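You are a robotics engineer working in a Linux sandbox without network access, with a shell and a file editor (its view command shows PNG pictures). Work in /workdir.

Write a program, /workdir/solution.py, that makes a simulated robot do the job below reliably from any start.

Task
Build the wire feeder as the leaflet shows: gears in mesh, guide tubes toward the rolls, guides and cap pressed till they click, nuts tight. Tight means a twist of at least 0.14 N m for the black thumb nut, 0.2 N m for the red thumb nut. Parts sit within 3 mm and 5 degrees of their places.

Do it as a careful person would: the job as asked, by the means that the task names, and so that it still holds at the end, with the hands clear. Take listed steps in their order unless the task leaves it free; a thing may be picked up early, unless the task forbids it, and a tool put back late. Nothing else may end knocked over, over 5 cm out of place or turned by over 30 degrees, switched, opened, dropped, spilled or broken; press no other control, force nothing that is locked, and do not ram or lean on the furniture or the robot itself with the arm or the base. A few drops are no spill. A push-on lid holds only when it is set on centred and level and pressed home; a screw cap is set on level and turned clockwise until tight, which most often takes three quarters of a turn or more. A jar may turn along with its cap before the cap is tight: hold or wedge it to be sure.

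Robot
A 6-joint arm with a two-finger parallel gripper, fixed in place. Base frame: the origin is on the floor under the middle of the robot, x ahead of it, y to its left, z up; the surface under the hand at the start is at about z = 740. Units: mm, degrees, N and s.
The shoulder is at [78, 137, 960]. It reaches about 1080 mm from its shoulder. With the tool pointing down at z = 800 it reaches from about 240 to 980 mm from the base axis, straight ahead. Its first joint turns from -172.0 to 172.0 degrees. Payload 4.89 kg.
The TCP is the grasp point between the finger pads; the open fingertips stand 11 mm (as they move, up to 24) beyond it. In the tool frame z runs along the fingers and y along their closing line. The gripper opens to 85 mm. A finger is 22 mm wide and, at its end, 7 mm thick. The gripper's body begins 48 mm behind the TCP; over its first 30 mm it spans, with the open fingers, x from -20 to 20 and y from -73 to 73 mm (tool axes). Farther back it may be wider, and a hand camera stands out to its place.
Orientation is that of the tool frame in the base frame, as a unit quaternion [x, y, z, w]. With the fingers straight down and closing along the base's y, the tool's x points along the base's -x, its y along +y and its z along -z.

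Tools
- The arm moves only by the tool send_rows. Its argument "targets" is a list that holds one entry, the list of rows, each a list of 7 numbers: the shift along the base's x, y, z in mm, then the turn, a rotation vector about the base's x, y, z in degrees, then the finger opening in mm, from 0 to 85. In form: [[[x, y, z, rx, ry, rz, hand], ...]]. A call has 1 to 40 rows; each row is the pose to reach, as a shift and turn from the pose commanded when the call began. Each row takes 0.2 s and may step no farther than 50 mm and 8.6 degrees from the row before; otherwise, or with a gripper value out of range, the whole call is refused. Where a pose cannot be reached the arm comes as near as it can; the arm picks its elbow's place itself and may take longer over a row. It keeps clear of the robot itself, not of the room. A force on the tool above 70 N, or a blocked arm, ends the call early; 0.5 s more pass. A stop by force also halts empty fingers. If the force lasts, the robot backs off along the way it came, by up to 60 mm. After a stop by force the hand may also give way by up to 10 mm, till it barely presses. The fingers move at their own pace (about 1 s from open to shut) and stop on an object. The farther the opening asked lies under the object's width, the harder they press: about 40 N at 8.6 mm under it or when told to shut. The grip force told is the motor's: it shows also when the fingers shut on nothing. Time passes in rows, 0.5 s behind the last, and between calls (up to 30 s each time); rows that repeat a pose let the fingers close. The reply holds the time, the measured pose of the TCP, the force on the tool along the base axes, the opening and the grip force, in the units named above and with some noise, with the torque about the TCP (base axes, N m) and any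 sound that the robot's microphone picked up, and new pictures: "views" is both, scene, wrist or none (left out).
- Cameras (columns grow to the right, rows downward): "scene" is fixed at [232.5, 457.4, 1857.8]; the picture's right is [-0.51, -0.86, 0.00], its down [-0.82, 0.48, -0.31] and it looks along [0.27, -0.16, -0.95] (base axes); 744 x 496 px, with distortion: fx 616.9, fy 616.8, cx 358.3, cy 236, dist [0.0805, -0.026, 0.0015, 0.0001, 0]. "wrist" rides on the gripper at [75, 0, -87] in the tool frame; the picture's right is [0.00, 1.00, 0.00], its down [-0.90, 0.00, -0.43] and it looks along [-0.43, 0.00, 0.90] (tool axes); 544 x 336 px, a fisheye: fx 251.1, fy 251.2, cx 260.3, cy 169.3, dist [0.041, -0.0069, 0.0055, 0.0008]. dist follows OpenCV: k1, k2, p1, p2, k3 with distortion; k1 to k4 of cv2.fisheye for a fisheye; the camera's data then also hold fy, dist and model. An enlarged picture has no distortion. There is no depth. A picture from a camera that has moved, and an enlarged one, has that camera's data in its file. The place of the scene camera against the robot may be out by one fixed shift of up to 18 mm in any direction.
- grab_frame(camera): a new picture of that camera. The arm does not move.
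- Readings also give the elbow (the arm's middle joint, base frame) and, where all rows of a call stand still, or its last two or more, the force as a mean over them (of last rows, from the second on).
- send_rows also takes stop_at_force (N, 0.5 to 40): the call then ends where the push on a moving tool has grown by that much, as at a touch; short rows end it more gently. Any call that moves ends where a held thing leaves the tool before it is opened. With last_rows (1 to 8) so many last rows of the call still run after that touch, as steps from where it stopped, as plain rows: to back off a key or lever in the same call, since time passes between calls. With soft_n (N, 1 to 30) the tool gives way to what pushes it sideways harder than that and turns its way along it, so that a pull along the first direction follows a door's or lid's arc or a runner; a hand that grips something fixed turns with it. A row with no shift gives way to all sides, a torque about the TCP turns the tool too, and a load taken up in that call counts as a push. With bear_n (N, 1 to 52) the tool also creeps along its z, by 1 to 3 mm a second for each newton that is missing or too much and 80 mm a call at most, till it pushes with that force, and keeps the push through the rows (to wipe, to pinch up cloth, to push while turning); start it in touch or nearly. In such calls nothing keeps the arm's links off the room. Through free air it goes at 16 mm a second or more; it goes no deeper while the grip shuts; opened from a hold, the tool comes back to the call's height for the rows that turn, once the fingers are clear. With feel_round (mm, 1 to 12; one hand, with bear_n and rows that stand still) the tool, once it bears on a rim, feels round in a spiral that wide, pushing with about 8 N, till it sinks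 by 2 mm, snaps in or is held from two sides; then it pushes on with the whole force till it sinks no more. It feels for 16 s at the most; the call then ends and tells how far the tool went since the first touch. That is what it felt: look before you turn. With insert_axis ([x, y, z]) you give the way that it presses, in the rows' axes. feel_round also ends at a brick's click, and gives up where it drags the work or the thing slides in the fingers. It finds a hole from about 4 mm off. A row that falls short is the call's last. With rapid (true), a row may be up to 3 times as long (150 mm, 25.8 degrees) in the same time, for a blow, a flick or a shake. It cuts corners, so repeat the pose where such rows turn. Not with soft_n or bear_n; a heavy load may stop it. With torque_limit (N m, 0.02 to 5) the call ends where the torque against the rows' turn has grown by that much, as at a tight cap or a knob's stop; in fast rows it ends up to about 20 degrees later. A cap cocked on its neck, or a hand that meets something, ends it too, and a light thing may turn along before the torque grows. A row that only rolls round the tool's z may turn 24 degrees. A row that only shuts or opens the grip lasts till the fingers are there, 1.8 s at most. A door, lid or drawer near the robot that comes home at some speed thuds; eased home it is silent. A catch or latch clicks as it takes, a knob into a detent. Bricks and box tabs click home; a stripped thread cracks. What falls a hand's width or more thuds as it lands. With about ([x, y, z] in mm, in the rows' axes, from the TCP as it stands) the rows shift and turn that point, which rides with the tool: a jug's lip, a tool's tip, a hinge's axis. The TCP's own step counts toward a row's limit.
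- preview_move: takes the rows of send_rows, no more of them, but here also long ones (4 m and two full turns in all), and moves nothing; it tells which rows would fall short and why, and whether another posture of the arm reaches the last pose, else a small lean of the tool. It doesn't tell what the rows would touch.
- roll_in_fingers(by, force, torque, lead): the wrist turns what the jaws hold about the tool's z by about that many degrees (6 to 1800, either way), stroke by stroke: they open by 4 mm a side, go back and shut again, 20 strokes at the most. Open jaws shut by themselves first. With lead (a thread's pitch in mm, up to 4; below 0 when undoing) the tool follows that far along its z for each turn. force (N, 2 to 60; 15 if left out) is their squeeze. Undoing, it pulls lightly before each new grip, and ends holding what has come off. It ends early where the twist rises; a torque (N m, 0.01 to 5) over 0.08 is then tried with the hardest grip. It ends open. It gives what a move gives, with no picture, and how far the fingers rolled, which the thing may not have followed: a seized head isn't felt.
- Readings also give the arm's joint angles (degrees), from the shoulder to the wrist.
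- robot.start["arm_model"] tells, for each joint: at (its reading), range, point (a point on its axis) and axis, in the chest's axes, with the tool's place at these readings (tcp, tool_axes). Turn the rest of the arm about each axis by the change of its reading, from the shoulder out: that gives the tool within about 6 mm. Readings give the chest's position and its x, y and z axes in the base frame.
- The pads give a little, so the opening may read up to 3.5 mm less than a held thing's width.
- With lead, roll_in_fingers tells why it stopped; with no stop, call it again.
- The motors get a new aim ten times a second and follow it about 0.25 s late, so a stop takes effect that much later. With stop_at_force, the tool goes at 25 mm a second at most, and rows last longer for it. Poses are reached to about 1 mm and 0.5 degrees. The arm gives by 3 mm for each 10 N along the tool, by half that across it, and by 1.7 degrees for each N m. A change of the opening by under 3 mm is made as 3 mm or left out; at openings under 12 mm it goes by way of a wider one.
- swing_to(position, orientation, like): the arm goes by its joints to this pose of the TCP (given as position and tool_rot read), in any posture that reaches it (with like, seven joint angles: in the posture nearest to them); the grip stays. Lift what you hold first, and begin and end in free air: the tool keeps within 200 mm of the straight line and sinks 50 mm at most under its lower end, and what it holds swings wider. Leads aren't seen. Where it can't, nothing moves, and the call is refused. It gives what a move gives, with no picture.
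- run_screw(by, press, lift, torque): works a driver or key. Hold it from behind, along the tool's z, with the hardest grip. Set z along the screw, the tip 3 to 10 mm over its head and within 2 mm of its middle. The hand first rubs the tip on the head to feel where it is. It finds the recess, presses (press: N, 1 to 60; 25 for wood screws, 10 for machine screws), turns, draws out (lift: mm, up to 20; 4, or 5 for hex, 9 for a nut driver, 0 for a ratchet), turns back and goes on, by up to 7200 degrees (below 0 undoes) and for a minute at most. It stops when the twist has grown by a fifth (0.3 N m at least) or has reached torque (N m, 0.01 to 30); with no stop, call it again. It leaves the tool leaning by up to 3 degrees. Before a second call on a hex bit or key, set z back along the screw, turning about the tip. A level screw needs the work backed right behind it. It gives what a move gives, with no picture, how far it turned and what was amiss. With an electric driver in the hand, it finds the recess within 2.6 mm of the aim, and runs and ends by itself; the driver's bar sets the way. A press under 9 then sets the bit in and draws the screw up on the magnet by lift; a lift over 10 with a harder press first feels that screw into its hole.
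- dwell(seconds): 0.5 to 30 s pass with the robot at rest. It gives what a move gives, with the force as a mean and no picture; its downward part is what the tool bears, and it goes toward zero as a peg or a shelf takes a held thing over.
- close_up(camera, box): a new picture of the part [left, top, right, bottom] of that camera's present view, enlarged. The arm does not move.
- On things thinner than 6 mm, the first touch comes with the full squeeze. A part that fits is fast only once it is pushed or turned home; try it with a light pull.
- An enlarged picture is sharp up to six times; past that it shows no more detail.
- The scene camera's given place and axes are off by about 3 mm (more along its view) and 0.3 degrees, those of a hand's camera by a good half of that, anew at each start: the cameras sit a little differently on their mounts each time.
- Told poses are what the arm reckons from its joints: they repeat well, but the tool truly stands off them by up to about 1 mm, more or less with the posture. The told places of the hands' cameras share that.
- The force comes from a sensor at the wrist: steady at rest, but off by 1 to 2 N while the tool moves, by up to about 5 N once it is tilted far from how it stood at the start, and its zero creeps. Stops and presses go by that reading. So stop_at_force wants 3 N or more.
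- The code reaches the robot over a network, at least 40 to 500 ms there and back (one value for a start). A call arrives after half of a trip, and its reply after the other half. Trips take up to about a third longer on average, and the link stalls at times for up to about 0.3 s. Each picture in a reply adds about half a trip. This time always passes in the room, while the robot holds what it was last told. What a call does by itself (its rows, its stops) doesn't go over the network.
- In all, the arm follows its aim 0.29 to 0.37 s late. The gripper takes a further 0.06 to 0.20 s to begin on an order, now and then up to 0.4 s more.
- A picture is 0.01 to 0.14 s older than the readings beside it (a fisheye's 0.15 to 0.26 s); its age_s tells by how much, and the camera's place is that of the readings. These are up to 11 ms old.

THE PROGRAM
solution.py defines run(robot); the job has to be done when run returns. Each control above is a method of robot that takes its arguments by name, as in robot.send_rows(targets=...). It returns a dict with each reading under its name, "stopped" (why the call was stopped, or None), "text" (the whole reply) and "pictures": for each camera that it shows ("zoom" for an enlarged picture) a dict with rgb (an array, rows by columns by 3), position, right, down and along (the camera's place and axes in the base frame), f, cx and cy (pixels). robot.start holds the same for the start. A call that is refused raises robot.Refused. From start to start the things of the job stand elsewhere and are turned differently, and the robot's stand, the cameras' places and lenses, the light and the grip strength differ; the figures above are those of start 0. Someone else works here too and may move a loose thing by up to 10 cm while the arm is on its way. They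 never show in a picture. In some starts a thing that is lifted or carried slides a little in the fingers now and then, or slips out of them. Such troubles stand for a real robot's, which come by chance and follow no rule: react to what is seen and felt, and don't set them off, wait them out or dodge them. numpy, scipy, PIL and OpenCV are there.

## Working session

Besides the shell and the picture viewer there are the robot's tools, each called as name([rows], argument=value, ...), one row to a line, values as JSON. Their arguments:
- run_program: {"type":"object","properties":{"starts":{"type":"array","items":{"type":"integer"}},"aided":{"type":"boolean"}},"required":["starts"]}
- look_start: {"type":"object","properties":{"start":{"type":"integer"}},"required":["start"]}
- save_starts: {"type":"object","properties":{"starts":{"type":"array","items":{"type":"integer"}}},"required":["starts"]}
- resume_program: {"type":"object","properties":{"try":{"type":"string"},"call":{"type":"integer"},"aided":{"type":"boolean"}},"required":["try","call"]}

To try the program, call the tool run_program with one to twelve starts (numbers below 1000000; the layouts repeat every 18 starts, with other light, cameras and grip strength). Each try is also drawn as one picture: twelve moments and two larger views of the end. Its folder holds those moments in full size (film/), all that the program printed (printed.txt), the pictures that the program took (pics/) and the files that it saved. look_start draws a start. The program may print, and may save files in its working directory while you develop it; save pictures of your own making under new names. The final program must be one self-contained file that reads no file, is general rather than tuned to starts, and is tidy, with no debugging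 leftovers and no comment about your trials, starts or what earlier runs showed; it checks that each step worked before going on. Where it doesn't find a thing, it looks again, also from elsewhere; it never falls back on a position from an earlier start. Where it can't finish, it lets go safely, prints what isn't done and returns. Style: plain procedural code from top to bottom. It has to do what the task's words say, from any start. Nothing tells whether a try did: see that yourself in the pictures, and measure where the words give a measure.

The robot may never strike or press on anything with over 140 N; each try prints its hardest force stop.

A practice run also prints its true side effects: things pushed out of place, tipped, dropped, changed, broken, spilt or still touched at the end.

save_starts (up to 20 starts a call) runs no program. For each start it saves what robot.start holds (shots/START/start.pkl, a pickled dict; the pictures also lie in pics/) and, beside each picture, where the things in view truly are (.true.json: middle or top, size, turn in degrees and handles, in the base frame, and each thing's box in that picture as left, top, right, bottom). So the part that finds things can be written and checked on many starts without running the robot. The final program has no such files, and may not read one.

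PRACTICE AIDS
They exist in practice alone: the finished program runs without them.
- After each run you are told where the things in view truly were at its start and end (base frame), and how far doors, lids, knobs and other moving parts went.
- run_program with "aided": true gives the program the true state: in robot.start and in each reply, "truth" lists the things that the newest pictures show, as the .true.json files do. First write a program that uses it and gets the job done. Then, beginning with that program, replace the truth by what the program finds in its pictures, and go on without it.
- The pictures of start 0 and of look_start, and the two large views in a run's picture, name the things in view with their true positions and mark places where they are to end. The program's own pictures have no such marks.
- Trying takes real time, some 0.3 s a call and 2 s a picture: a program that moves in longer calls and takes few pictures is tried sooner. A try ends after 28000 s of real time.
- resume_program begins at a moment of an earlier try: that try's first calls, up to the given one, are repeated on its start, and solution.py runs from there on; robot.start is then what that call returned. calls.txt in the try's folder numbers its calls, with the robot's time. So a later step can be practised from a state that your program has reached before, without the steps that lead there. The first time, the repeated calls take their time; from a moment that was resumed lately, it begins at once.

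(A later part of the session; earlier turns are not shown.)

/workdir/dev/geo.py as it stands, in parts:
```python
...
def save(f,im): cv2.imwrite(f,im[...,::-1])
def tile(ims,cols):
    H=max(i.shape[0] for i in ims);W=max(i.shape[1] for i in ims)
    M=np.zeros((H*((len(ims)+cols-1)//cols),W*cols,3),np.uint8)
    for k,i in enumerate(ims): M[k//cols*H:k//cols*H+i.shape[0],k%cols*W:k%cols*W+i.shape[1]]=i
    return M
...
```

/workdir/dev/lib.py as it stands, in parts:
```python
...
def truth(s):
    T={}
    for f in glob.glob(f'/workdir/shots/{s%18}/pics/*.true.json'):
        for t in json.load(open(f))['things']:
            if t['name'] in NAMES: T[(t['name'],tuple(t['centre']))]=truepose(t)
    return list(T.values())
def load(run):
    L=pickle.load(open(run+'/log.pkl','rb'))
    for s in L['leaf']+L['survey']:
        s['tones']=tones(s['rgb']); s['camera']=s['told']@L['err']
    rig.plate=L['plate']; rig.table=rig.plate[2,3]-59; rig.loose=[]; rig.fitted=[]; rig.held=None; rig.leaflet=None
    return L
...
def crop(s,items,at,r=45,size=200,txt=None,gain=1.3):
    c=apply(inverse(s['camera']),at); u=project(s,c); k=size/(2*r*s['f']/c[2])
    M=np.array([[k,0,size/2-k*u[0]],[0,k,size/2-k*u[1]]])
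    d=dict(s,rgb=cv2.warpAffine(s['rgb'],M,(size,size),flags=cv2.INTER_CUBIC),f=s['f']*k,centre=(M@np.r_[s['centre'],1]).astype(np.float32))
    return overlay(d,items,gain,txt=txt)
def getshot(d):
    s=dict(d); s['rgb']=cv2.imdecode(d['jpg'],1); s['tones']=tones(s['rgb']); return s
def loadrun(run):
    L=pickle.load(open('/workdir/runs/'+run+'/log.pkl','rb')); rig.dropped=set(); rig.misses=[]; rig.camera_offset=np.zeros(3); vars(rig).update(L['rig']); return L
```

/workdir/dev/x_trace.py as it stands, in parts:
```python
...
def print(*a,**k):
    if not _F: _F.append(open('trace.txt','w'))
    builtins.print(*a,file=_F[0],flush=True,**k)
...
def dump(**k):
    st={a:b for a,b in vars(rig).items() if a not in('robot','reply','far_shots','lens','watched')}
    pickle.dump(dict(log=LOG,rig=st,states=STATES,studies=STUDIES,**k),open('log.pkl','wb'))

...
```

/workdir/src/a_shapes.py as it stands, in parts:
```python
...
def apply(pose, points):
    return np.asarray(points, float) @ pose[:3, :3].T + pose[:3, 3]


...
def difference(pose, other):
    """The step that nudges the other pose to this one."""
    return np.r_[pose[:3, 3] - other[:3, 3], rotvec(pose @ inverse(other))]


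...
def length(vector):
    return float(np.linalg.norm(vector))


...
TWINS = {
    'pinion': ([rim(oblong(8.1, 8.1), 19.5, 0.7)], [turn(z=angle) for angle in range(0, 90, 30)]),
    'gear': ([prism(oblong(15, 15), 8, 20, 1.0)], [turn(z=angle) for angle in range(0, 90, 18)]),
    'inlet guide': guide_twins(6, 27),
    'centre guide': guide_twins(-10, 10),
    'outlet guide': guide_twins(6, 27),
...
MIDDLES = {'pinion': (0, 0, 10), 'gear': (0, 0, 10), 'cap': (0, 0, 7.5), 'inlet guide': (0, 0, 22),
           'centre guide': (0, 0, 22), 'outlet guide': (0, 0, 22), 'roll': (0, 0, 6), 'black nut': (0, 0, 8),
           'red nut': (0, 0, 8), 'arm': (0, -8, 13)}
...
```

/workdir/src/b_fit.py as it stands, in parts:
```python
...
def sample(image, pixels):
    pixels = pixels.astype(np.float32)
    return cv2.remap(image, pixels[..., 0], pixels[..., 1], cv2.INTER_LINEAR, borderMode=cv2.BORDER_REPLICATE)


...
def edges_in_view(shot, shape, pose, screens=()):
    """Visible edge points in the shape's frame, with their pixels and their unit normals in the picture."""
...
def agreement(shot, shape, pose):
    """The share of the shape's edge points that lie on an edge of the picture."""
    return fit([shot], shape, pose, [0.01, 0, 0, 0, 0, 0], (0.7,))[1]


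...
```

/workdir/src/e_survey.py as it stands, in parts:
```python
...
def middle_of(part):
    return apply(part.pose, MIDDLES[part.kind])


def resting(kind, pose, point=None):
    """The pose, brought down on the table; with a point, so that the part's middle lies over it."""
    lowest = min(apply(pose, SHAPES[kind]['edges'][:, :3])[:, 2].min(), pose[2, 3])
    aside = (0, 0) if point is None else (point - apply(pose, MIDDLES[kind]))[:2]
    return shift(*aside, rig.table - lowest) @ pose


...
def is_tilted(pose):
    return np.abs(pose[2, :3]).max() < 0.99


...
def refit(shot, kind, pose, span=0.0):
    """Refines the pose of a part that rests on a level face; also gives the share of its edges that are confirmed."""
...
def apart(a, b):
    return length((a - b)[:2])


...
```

View /workdir/runs/035_start66/film.png

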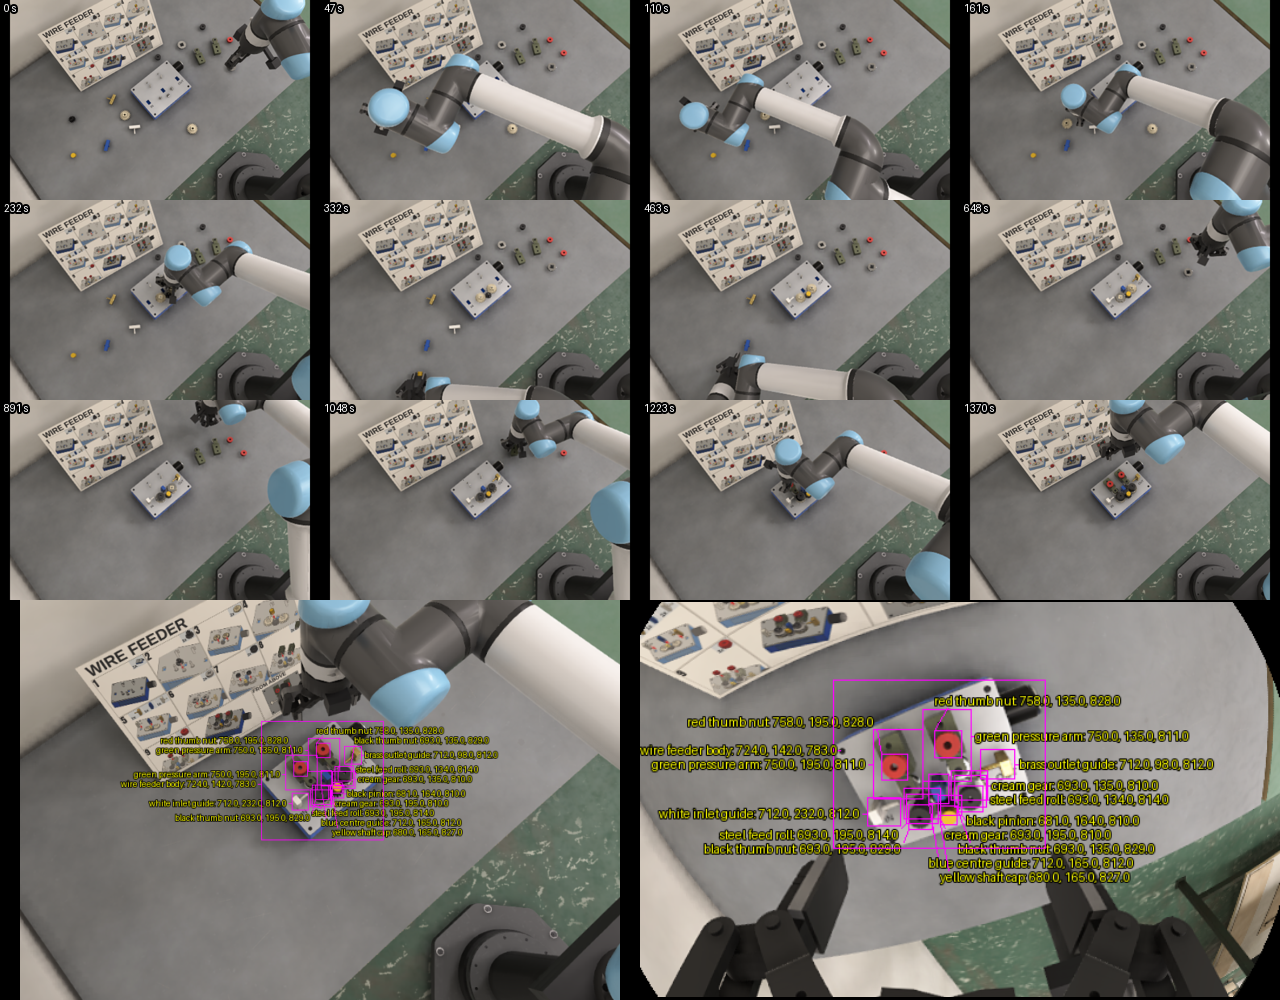

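```bash
cd /workdir && awk '/^#19[5-9]|^#2[0-3][0-9]/' runs/035_start57/trace.txt | grep -v "plan_moving\|pick" | cut -c1-150 | head -18; cat dev/show.py; SZ=260 python3 dev/show.py runs/035_start57 198,201,204,207,224,226,228,230
```

```text
#195 t484  install  -> True 
#195 t484 assemble  -> True cpu4
#199 t491   inspect (<kind=outlet guide pose=P(676.1 114.7 748.6|-89.4 11.8 -11.8) share=0.85 close=False>) -> None 
#199 t491  locate (outlet guide) -> <kind=outlet guide pose=P(687.4 157.3 748.6|89.3 -12.7 -12.7) share=0.75 close=True> 
#201 t498  locate (outlet guide) -> <kind=outlet guide pose=P(675.2 114.4 748.6|-89.4 12.3 -12.3) share=0.75 close=True> 
#204 t508  locate (outlet guide) -> <kind=outlet guide pose=P(686.6 158.3 748.6|89.4 -12.1 -12.1) share=0.75 close=True> 
#207 t518  locate (outlet guide) -> <kind=outlet guide pose=P(675.2 114.1 748.6|-89.4 12.3 -12.3) share=0.75 close=True> 
#210 t528  locate (outlet guide) -> <kind=outlet guide pose=P(686.5 158.3 748.6|89.4 -12.1 -12.1) share=0.75 close=True> 
#213 t538  locate (outlet guide) -> <kind=outlet guide pose=P(674.9 114.1 748.6|-89.4 12.2 -12.2) share=0.75 close=True> 
#216 t548  locate (outlet guide) -> <kind=outlet guide pose=P(686.3 158.3 748.6|89.4 -12.1 -12.1) share=0.75 close=True> 
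#219 t558  locate (outlet guide) -> <kind=outlet guide pose=P(674.9 114.3 748.6|-89.4 12.3 -12.3) share=0.75 close=True> 
#222 t568  locate (outlet guide) -> <kind=outlet guide pose=P(687.5 158.3 748.6|89.4 -12.3 -12.3) share=0.75 close=True> 
#224 t574  locate (outlet guide) -> <kind=outlet guide pose=P(675.4 115.9 748.6|-89.4 12.4 -12.4) share=0.75 close=True> 
#226 t579  locate (outlet guide) -> <kind=outlet guide pose=P(687.6 158.1 748.6|89.4 -12.3 -12.3) share=0.75 close=True> 
#228 t585  locate (outlet guide) -> <kind=outlet guide pose=P(675.5 116.4 748.6|-89.4 12.1 -12.1) share=0.75 close=True> 
#239 t610  set_down  -> True 
#239 t610  locate (outlet guide) -> <kind=outlet guide pose=P(673.8 116.3 748.6|-87.8 23.5 -23.5) share=1.00 close=True> 
from lib import *
L=pickle.load(open(sys.argv[1]+'/log.pkl','rb'))
size=int(os.environ.get('SZ',300)); ims=[]
def getshot(d):
    s=dict(d); s['rgb']=cv2.imdecode(d['jpg'],1); s['tones']=tones(s['rgb']); return s
sel=[]
for a in sys.argv[2:]:
    if '-' in a: lo,hi=map(int,a.split('-')); sel+=[d for d in L['log'] if lo<=d['call']<=hi]
    else: sel+=[d for d in L['log'] if d['call']==int(a)]
for d in sel:
    s=getshot(d); fits=[f for f in d['fits'] if f[0][0]!='other']
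    if d['radius']>60:
        best=[]
        for f in sorted(fits,key=lambda f:-f[3]):
            if all(length((f[2]-g[2])[:2,3])>30 for g in best): best.append(f)
        fits=best
    else: fits=fits[-1:]
    if os.environ.get('RAW'): fits=[]
    ims.append(overlay(s,[(SHAPES[f[0][0]],f[2]) for f in fits],1.3,size/s['rgb'].shape[1],'#%d '%d['call']+' '.join('%s %.2f'%(f[0][0][:7],f[3]) for f in fits)))
save('pics/v.png',tile(ims,min(len(ims),1500//size)))Traceback (most recent call last):
  File "/workdir/dev/show.py", line 9, in <module>
    else: sel+=[d for d in L['log'] if d['call']==int(a)]
                                                  ~~~^^^
ValueError: invalid literal for int() with base 10: '198,201,204,207,224,226,228,230'
```

View /workdir/pics/v.png

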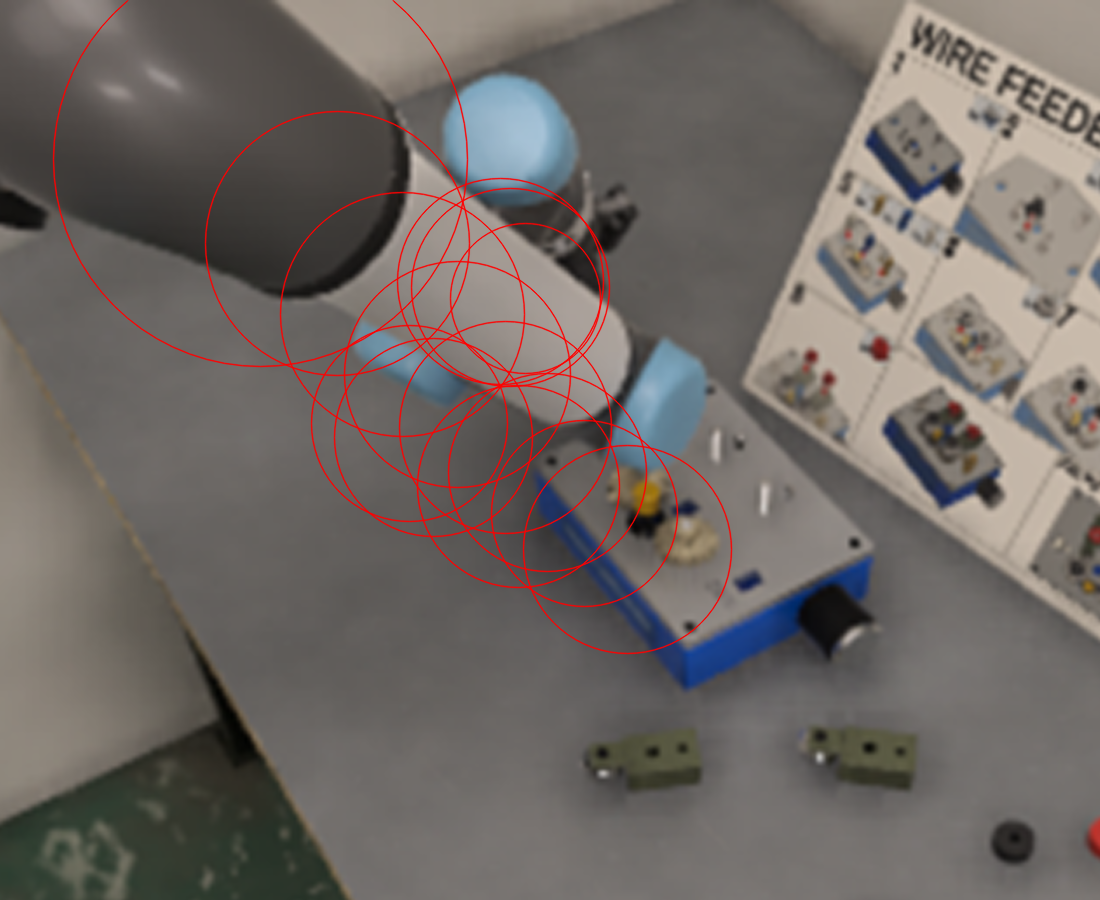

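```bash
cd /workdir && cat > dev/t35.py <<'EOF'
from lib import *
L=loadrun('035_start57'); S={d['call']:d for d in L['log']}
kind,T=[t for t in truth(57) if t[0]=='outlet guide'][0]; T=resting(kind,T); ims=[]
for c in (199,201,204,224):
    s=getshot(S[c]); details,twins=TWINS[kind]; p,sh=refit(s,kind,T,4.2)
    for tw in twins:
        q,sh=refit(s,kind,resting(kind,p@tw)); sc=[agreement(s,d,q) for d in details]
        print(c,'%.2f'%sh,np.round(sc,2),difference(q,T@tw)[[0,1,5]])
        if c!=224: ims.append(crop(s,[(d,q) for d in details],apply(T,(8,0,22)),32,370,'%d %.2f %.2f %.2f'%(c,sh,*sc)))
    if c!=224: ims.append(crop(s,[],apply(T,(8,0,22)),32,370))
save('pics/v.png',tile(ims,4))
EOF
python3 dev/t35.py
```

```text
199 0.69 [1.   0.17] [1.01 0.37 0.38]
199 0.76 [0.84 0.5 ] [ 0.87  0.13 -0.17]
199 0.47 [0.01 0.12] [0.78 0.58 0.29]
201 0.98 [0.94 1.  ] [ 0.81 -0.48  0.32]
201 0.81 [0.92 0.5 ] [ 0.54 -0.33  0.47]
201 0.63 [0.24 1.  ] [ 0.6  -0.41  0.15]
204 0.70 [0.87 0.32] [0.54 0.98 0.21]
204 0.71 [0.88 0.5 ] [0.12 1.12 0.62]
204 0.47 [0.48 0.35] [ 0.64  1.05 -0.14]
224 0.98 [0.9 1. ] [1.01 1.   0.4 ]
224 0.79 [0.82 0.51] [0.72 1.28 0.33]
224 0.79 [0.82 0.51] [-0.25 -2.4   0.2 ]
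```

View /workdir/pics/v.png

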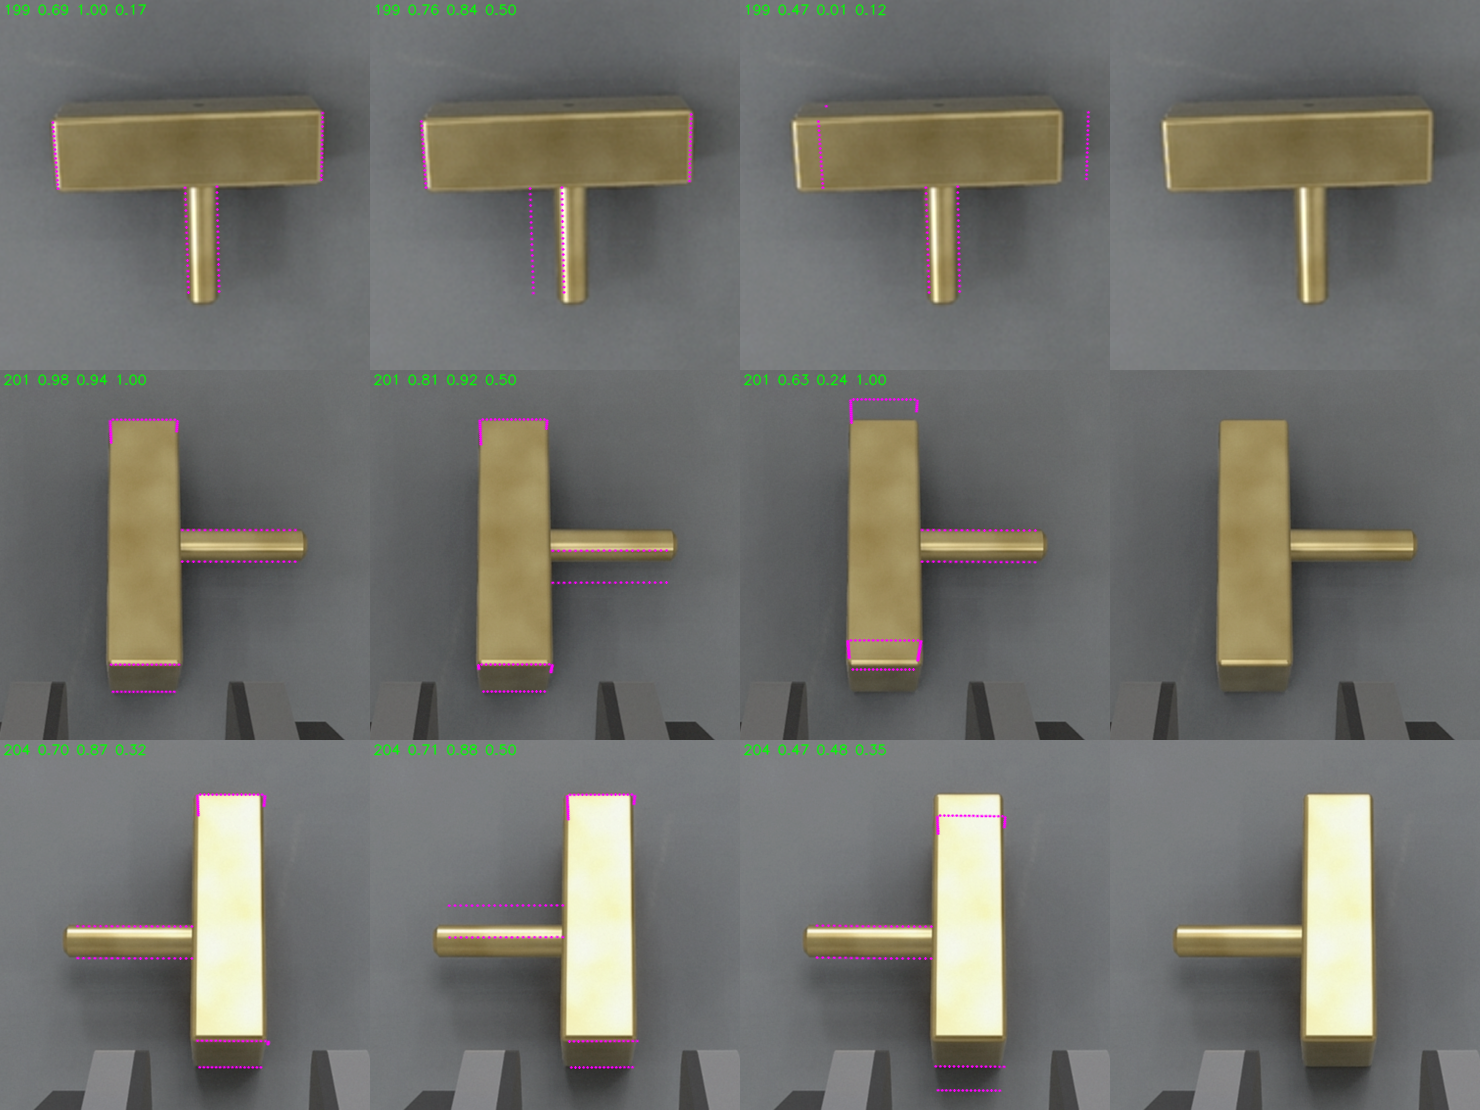

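```bash
cd /workdir && cat > dev/t36.py <<'EOF'
from lib import *
def lenient(shot, shape, pose, reach):
    points, pixels, normals = edges_in_view(shot, shape, pose)
    if len(points) < 8: return 0.0
    scale = shot['f'] / length((pose - shot['camera'])[:3, 3])
    steps = np.linspace(-reach, reach, 7) * scale
    line = pixels[:, None] + steps[:, None] * normals[:, None]
    side = (normals[:, ::-1] * [1, -1])[:, None]
    slope = sum(sample(shot['tones'], line + k * side + 0.5 * normals[:, None]) - sample(shot['tones'], line + k * side - 0.5 * normals[:, None]) for k in (-2, 0, 2)) / 3
    return float(np.clip((np.linalg.norm(slope, axis=2).max(1) - 0.008) / 0.03, 0, 1).mean())
R=[]
for run in sorted(glob.glob('runs/033*')+glob.glob('runs/035*'))[int(sys.argv[1])::2]:
    L=loadrun(run[5:]); calls=sorted(L['states'])
    TR=[(k,resting(k,T)) for k,T in truth(int(run.split('start')[1])) if k in TWINS]
    for d in L['log']:
        if d['radius'] not in (45,80): continue
        c=[k for k in calls if k<=d['call']]
        st=pickle.loads(L['states'][c[-1]])
        C=[(p.kind,p.pose,'set') for p in st['loose'] if p.share==1.0 and p.kind in TWINS and not is_tilted(p.pose) and apart(middle_of(p),d['target'])<4]
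        C=C or [(k,T,'first') for k,T in TR if apart(apply(T,MIDDLES[k]),d['target'])<8]
        if not C or st['steps'][0].kind!=C[0][0]: continue
        kind,T,tag=C[0]; s=getshot(d); p,sh=refit(s,kind,T,4.2)
        if sh<0.55: continue
        details,twins=TWINS[kind]; P=[refit(s,kind,resting(kind,p@tw))[0] for tw in twins]
        keep=[0]+[i for i in range(1,len(P)) if length(difference(P[i],P[0])[3:])>10]
        row=[]
        for f in (agreement,lambda *a:lenient(*a,.3),lambda *a:lenient(*a,.5),lambda *a:lenient(*a,.7)):
            sc=np.array([sum(f(s,dd,P[i]) for dd in details) for i in keep]); row.append(sc[0]-sc[1:].max())
        R.append((run[5:],d['call'],kind,d['radius'],'up' if T[2,2]>.9 else 'lying',row))
pickle.dump(R,open('/tmp/tw%s.pkl'%sys.argv[1],'wb'))
EOF
python3 dev/t36.py 0 & python3 dev/t36.py 1; wait; cat > dev/t37.py <<'EOF'
import pickle,numpy as np,collections
np.set_printoptions(precision=2,suppress=True,linewidth=200)
R=pickle.load(open('/tmp/tw0.pkl','rb'))+pickle.load(open('/tmp/tw1.pkl','rb'))
G=collections.defaultdict(list)
for r in R: G[r[2:5]].append(r[5])
for k,v in sorted(G.items()): v=np.array(v); print(k,len(v),'min',v.min(0),'p10',np.percentile(v,10,0),'med',np.median(v,0))
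EOF
python3 dev/t37.py
```

```text
('centre guide', 45, 'lying') 40 min [ 0.24 -0.06 -0.1  -0.11] p10 [0.37 0.22 0.05 0.02] med [0.6  0.47 0.46 0.45]
('centre guide', 45, 'up') 24 min [0.58 0.49 0.47 0.45] p10 [0.64 0.54 0.48 0.48] med [0.81 0.62 0.6  0.56]
('centre guide', 80, 'lying') 23 min [0.38 0.37 0.35 0.34] p10 [0.45 0.43 0.42 0.4 ] med [0.69 0.5  0.5  0.47]
('gear', 45, 'up') 54 min [0.44 0.49 0.44 0.39] p10 [0.59 0.55 0.49 0.42] med [0.68 0.62 0.55 0.49]
('gear', 80, 'up') 49 min [0.41 0.29 0.25 0.2 ] p10 [0.49 0.33 0.29 0.23] med [0.59 0.38 0.32 0.27]
('inlet guide', 45, 'lying') 37 min [ 0.09 -0.07 -0.03 -0.03] p10 [0.23 0.12 0.   0.  ] med [0.57 0.48 0.46 0.45]
('inlet guide', 45, 'up') 23 min [0.41 0.25 0.14 0.03] p10 [0.52 0.38 0.23 0.08] med [0.78 0.72 0.7  0.64]
('inlet guide', 80, 'lying') 23 min [0.4  0.34 0.33 0.32] p10 [0.5  0.41 0.4  0.39] med [0.93 0.5  0.49 0.48]
('outlet guide', 45, 'lying') 53 min [-0.3   0.11  0.05 -0.  ] p10 [-0.09  0.43  0.42  0.41] med [0.46 0.47 0.47 0.46]
('outlet guide', 45, 'up') 24 min [0.15 0.45 0.45 0.32] p10 [0.39 0.47 0.46 0.35] med [0.49 0.49 0.48 0.47]
('outlet guide', 80, 'lying') 23 min [-0.2   0.44  0.4   0.36] p10 [-0.06  0.47  0.42  0.39] med [0.35 0.49 0.47 0.47]
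('pinion', 45, 'up') 29 min [0.23 0.37 0.27 0.18] p10 [0.53 0.39 0.31 0.21] med [0.68 0.48 0.37 0.28]
('pinion', 80, 'up') 24 min [0.38 0.14 0.09 0.06] p10 [0.48 0.19 0.16 0.11] med [0.54 0.31 0.25 0.2 ]
```

```bash
cd /workdir && ls src dev && wc -l src/*.py && cat src/b_fit.py && cat dev/t36.py dev/t37.py
```

```text
dev:
ba.npy
ba.py
ba14.npy
ba14.py
base.py
build.py
geo.py
lib.py
mont.py
odd.sh
quiet.txt
resume.py
show.py
t1.py
t10.py
t11.py
t12.py
t13.py
t14.py
t15.py
t16.py
t17.py
t18.py
t19.py
t2.py
t20.py
t21.py
t22.py
t23.py
t24.py
t25.py
t26.py
t27.py
t28.py
t29.py
t3.py
t30.py
t31.py
t32.py
t33.py
t34.py
t35.py
t36.py
t37.py
t4.py
t5.py
t6.py
v1.py
x2.py
x_drop.py
x_e1.py
x_e2.py
x_e3.py
x_main.py
x_opt.py
x_r1.py
x_r2.py
x_r3.py
x_r4.py
x_state.py
x_survey.py
x_trace.py

src:
a_shapes.py
b_fit.py
c_arm.py
d_look.py
e_survey.py
f_grip.py
g_seat.py
  273 src/a_shapes.py
  161 src/b_fit.py
  328 src/c_arm.py
  115 src/d_look.py
  326 src/e_survey.py
  285 src/f_grip.py
  238 src/g_seat.py
 1726 total


# ---------------------------------------------------------------- fitting shapes to pictures

def project(shot, points):
    """Pixels of points that are given in the camera's frame."""
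    return shot['f'] * points[..., :2] / np.maximum(points[..., 2:3], 1.0) + shot['centre']


def sample(image, pixels):
    pixels = pixels.astype(np.float32)
    return cv2.remap(image, pixels[..., 0], pixels[..., 1], cv2.INTER_LINEAR, borderMode=cv2.BORDER_REPLICATE)


def inside(shot, pixels, margin=3):
    return ((pixels > margin) & (pixels < np.array(shot['rgb'].shape[1::-1]) - margin)).all(-1)


def tones(rgb):
    """The picture on a scale on which dark and bright edges compare, whatever the exposure."""
    image = np.sqrt(rgb.astype(np.float32) + 4)
    return cv2.GaussianBlur(image / np.median(image), (0, 0), 0.9)


def edges_in_view(shot, shape, pose, screens=()):
    """Visible edge points in the shape's frame, with their pixels and their unit normals in the picture."""
    to_camera = inverse(shot['camera']) @ pose
    solids = [planes @ pose for planes in (*shot['screens'], *screens)]
    edges = visible_edges(shape, inverse(to_camera)[:3, 3], solids)
    pixels = project(shot, apply(to_camera, edges[:, :3]))
    along = project(shot, apply(to_camera, edges[:, :3] + edges[:, 3:])) - pixels
    size = np.hypot(*along.T) + 1e-9
    keep = inside(shot, pixels) & (size > 0.3 * shot['f'] / max(length(to_camera[:3, 3]), 1))
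    return edges[keep, :3], pixels[keep], (along[:, ::-1] * [1, -1] / size[:, None])[keep]


def nearest_edges(shot, pixels, normals, reach):
    """For each pixel: how far along its normal, within reach, the picture has an edge, and how clear it is."""
    steps = np.arange(-np.ceil(reach) - 1.5, np.ceil(reach) + 2, 0.5)
    line = pixels[:, None] + steps[:, None] * normals[:, None]
    profile = sum(sample(shot['tones'], line + k * (normals[:, ::-1] * [1, -1])[:, None]) for k in (-2, 0, 2)) / 3
    slope = np.linalg.norm(profile[:, 2:] - profile[:, :-2], axis=2)
    steps = steps[2:-2]
    before, middle, after = slope[:, :-2], slope[:, 1:-1], slope[:, 2:]
    peaks = np.sqrt(middle) * (middle >= before) * (middle >= after) * np.exp(-0.5 * (steps / reach) ** 2)
    best = np.arange(len(pixels)), peaks.argmax(1)
    bend = np.minimum(before[best] - 2 * middle[best] + after[best], -1e-9)
    offsets = steps[best[1]] + 0.25 * np.clip((before[best] - after[best]) / bend, -2, 2)
    return offsets, np.clip((middle[best] - 0.008) / 0.03, 0, 1) * (peaks[best] > 0)


def adjust(shots, shape, locate, spread, reaches, screens=()):
    """Least squares over edge points, with reaches in mm.

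    locate(shot, x) gives the camera's and the shape's pose; spread is the prior of each entry of x (0: fixed).
    Returns x and the share of the edge points that lie on an edge of the picture.
    """
    spread = np.array(spread, float)
    free = np.flatnonzero(spread)
    x = np.zeros(len(spread))
    share = 0.0
    for reach in reaches:
        matrix, vector = np.diag(spread[free] ** -2), -x[free] / spread[free] ** 2
        support = []
        for shot in shots:
            camera, pose = locate(shot, x)
            points, pixels, normals = edges_in_view({**shot, 'camera': camera}, shape, pose, screens)
            if len(points) < 8:
                continue
            scale = shot['f'] / np.median(apply(inverse(camera) @ pose, points)[:, 2])
            window = max(reach * scale, 1.5)
            offsets, clear = nearest_edges(shot, pixels, normals, window)
            slopes = []
            for k in free:
                camera, pose = locate(shot, x + 0.01 * np.eye(len(x))[k])
                slopes.append(((project(shot, apply(inverse(camera) @ pose, points)) - pixels) * normals).sum(1) * 100)
            slopes = np.array(slopes).T
            weights = clear / (1 + (offsets / (0.4 * window)) ** 2) / (0.4 * scale) ** 2
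            matrix += slopes.T @ (slopes * weights[:, None])
            vector += slopes.T @ (offsets * weights)
            support.append(clear * (np.abs(offsets) < max(0.35 * scale, 1.0)))
        if not support:
            return x, 0.0
        x[free] += np.linalg.solve(matrix, vector)
        share = float(np.concatenate(support).mean())
    return x, share


FINE = (1.5, 1.5, 1.0, 1.0, 0.7, 0.5, 0.5, 0.5)


def fit(shots, shape, pose, spread, reaches=FINE, screens=(), axes=np.eye(4), about=(0, 0, 0)):
    """Refines a pose. spread: how far it may shift along and turn about the given axes, round its point about."""
    pivot = axes.copy()
    pivot[:3, 3] = apply(pose, about)
    rest = inverse(pivot) @ pose

    def locate(shot, x):
        return shot['camera'], pivot @ nudged(np.eye(4), x) @ rest

    x, share = adjust(shots, shape, locate, spread, reaches, screens)
    return locate(shots[0], x)[1], share


def agreement(shot, shape, pose):
    """The share of the shape's edge points that lie on an edge of the picture."""
    return fit([shot], shape, pose, [0.01, 0, 0, 0, 0, 0], (0.7,))[1]


def edge_maps(shot, cell):
    """How clearly the picture, shrunk to cells of that many pixels, has an edge in each of twelve directions."""
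    image = cv2.resize(shot['tones'], None, fx=1 / cell, fy=1 / cell, interpolation=cv2.INTER_AREA)
    dx, dy = cv2.Scharr(image, -1, 1, 0) / 16, cv2.Scharr(image, -1, 0, 1) / 16
    maps = []
    for angle in np.arange(12) * np.pi / 12:
        across = np.linalg.norm(dx * np.cos(angle) + dy * np.sin(angle), axis=2)
        along = np.linalg.norm(dy * np.cos(angle) - dx * np.sin(angle), axis=2)
        clear = np.maximum(across - 1.5 * along, 0).astype(np.float32)
        maps.append(np.pad(cv2.GaussianBlur(clear / (clear + 0.06), (0, 0), 0.7), 1))
    return np.array(maps)


def matches(shot, shape, poses, offsets, step, screens=()):
    """How well the picture's edges bear out each of the poses at each of the offsets, which lie about step mm apart."""
    to_camera = inverse(shot['camera'])
    cell = max(1.0, 0.6 * step * shot['f'] / apply(to_camera, poses[0][:3, 3])[2])
    maps = edge_maps(shot, cell)
    moves = (offsets @ to_camera[:3, :3].T).astype(np.float32)
    scores = np.zeros((len(poses), len(offsets)), np.float32)
    for pose, row in zip(poses, scores):
        points, _, normals = edges_in_view(shot, shape, pose, screens)
        if len(points) < 12:
            continue
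        cells = (project(shot, apply(to_camera @ pose, points).astype(np.float32)[:, None] + moves) + 0.5) / cell + 1
        cells = np.clip(cells, 0, np.array(maps.shape[:0:-1]) - 1).astype(int)
        direction = np.round(np.arctan2(normals[:, 1], normals[:, 0]) * 12 / np.pi).astype(int) % 12
        row[:] = maps[direction[:, None], cells[..., 1], cells[..., 0]].sum(0) / (len(points) + 10)
    return scores


def best_matches(shots, shape, poses, offsets, step, screens=()):
    """Each of the poses at the best of the offsets; the best first."""
    scores = sum(matches(shot, shape, poses, offsets, step, screens) for shot in shots)
    return [shift(*offsets[scores[k].argmax()]) @ poses[k] for k in np.argsort(-scores.max(1), kind='stable')]


def search(shot, shape, poses, offsets, step, screens=()):
    return best_matches([shot], shape, poses, offsets, step, screens)[0]


def grid(span, step, first=(1, 0, 0), second=(0, 1, 0)):
    """Offsets in the plane of two directions, up to span from the middle."""
    marks = np.arange(-span, span + step / 2, step)
    pairs = np.array([(a, b) for a in marks for b in marks if np.hypot(a, b) <= span + step / 2])
    return pairs @ np.array([first, second], float)


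def spun(pose, angles, about=(0, 0, 0)):
    """The pose turned by each of the angles round the upright through its point about."""
    pivot = shift(*apply(pose, about))
    return [pivot @ turn(z=angle) @ inverse(pivot) @ pose for angle in angles]
from lib import *
def lenient(shot, shape, pose, reach):
    points, pixels, normals = edges_in_view(shot, shape, pose)
    if len(points) < 8: return 0.0
    scale = shot['f'] / length((pose - shot['camera'])[:3, 3])
    steps = np.linspace(-reach, reach, 7) * scale
    line = pixels[:, None] + steps[:, None] * normals[:, None]
    side = (normals[:, ::-1] * [1, -1])[:, None]
    slope = sum(sample(shot['tones'], line + k * side + 0.5 * normals[:, None]) - sample(shot['tones'], line + k * side - 0.5 * normals[:, None]) for k in (-2, 0, 2)) / 3
    return float(np.clip((np.linalg.norm(slope, axis=2).max(1) - 0.008) / 0.03, 0, 1).mean())
R=[]
for run in sorted(glob.glob('runs/033*')+glob.glob('runs/035*'))[int(sys.argv[1])::2]:
    L=loadrun(run[5:]); calls=sorted(L['states'])
    TR=[(k,resting(k,T)) for k,T in truth(int(run.split('start')[1])) if k in TWINS]
    for d in L['log']:
        if d['radius'] not in (45,80): continue
        c=[k for k in calls if k<=d['call']]
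        st=pickle.loads(L['states'][c[-1]])
        C=[(p.kind,p.pose,'set') for p in st['loose'] if p.share==1.0 and p.kind in TWINS and not is_tilted(p.pose) and apart(middle_of(p),d['target'])<4]
        C=C or [(k,T,'first') for k,T in TR if apart(apply(T,MIDDLES[k]),d['target'])<8]
        if not C or st['steps'][0].kind!=C[0][0]: continue
        kind,T,tag=C[0]; s=getshot(d); p,sh=refit(s,kind,T,4.2)
        if sh<0.55: continue
        details,twins=TWINS[kind]; P=[refit(s,kind,resting(kind,p@tw))[0] for tw in twins]
        keep=[0]+[i for i in range(1,len(P)) if length(difference(P[i],P[0])[3:])>10]
        row=[]
        for f in (agreement,lambda *a:lenient(*a,.3),lambda *a:lenient(*a,.5),lambda *a:lenient(*a,.7)):
            sc=np.array([sum(f(s,dd,P[i]) for dd in details) for i in keep]); row.append(sc[0]-sc[1:].max())
        R.append((run[5:],d['call'],kind,d['radius'],'up' if T[2,2]>.9 else 'lying',row))
pickle.dump(R,open('/tmp/tw%s.pkl'%sys.argv[1],'wb'))
import pickle,numpy as np,collections
np.set_printoptions(precision=2,suppress=True,linewidth=200)
R=pickle.load(open('/tmp/tw0.pkl','rb'))+pickle.load(open('/tmp/tw1.pkl','rb'))
G=collections.defaultdict(list)
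for r in R: G[r[2:5]].append(r[5])
for k,v in sorted(G.items()): v=np.array(v); print(k,len(v),'min',v.min(0),'p10',np.percentile(v,10,0),'med',np.median(v,0))
```

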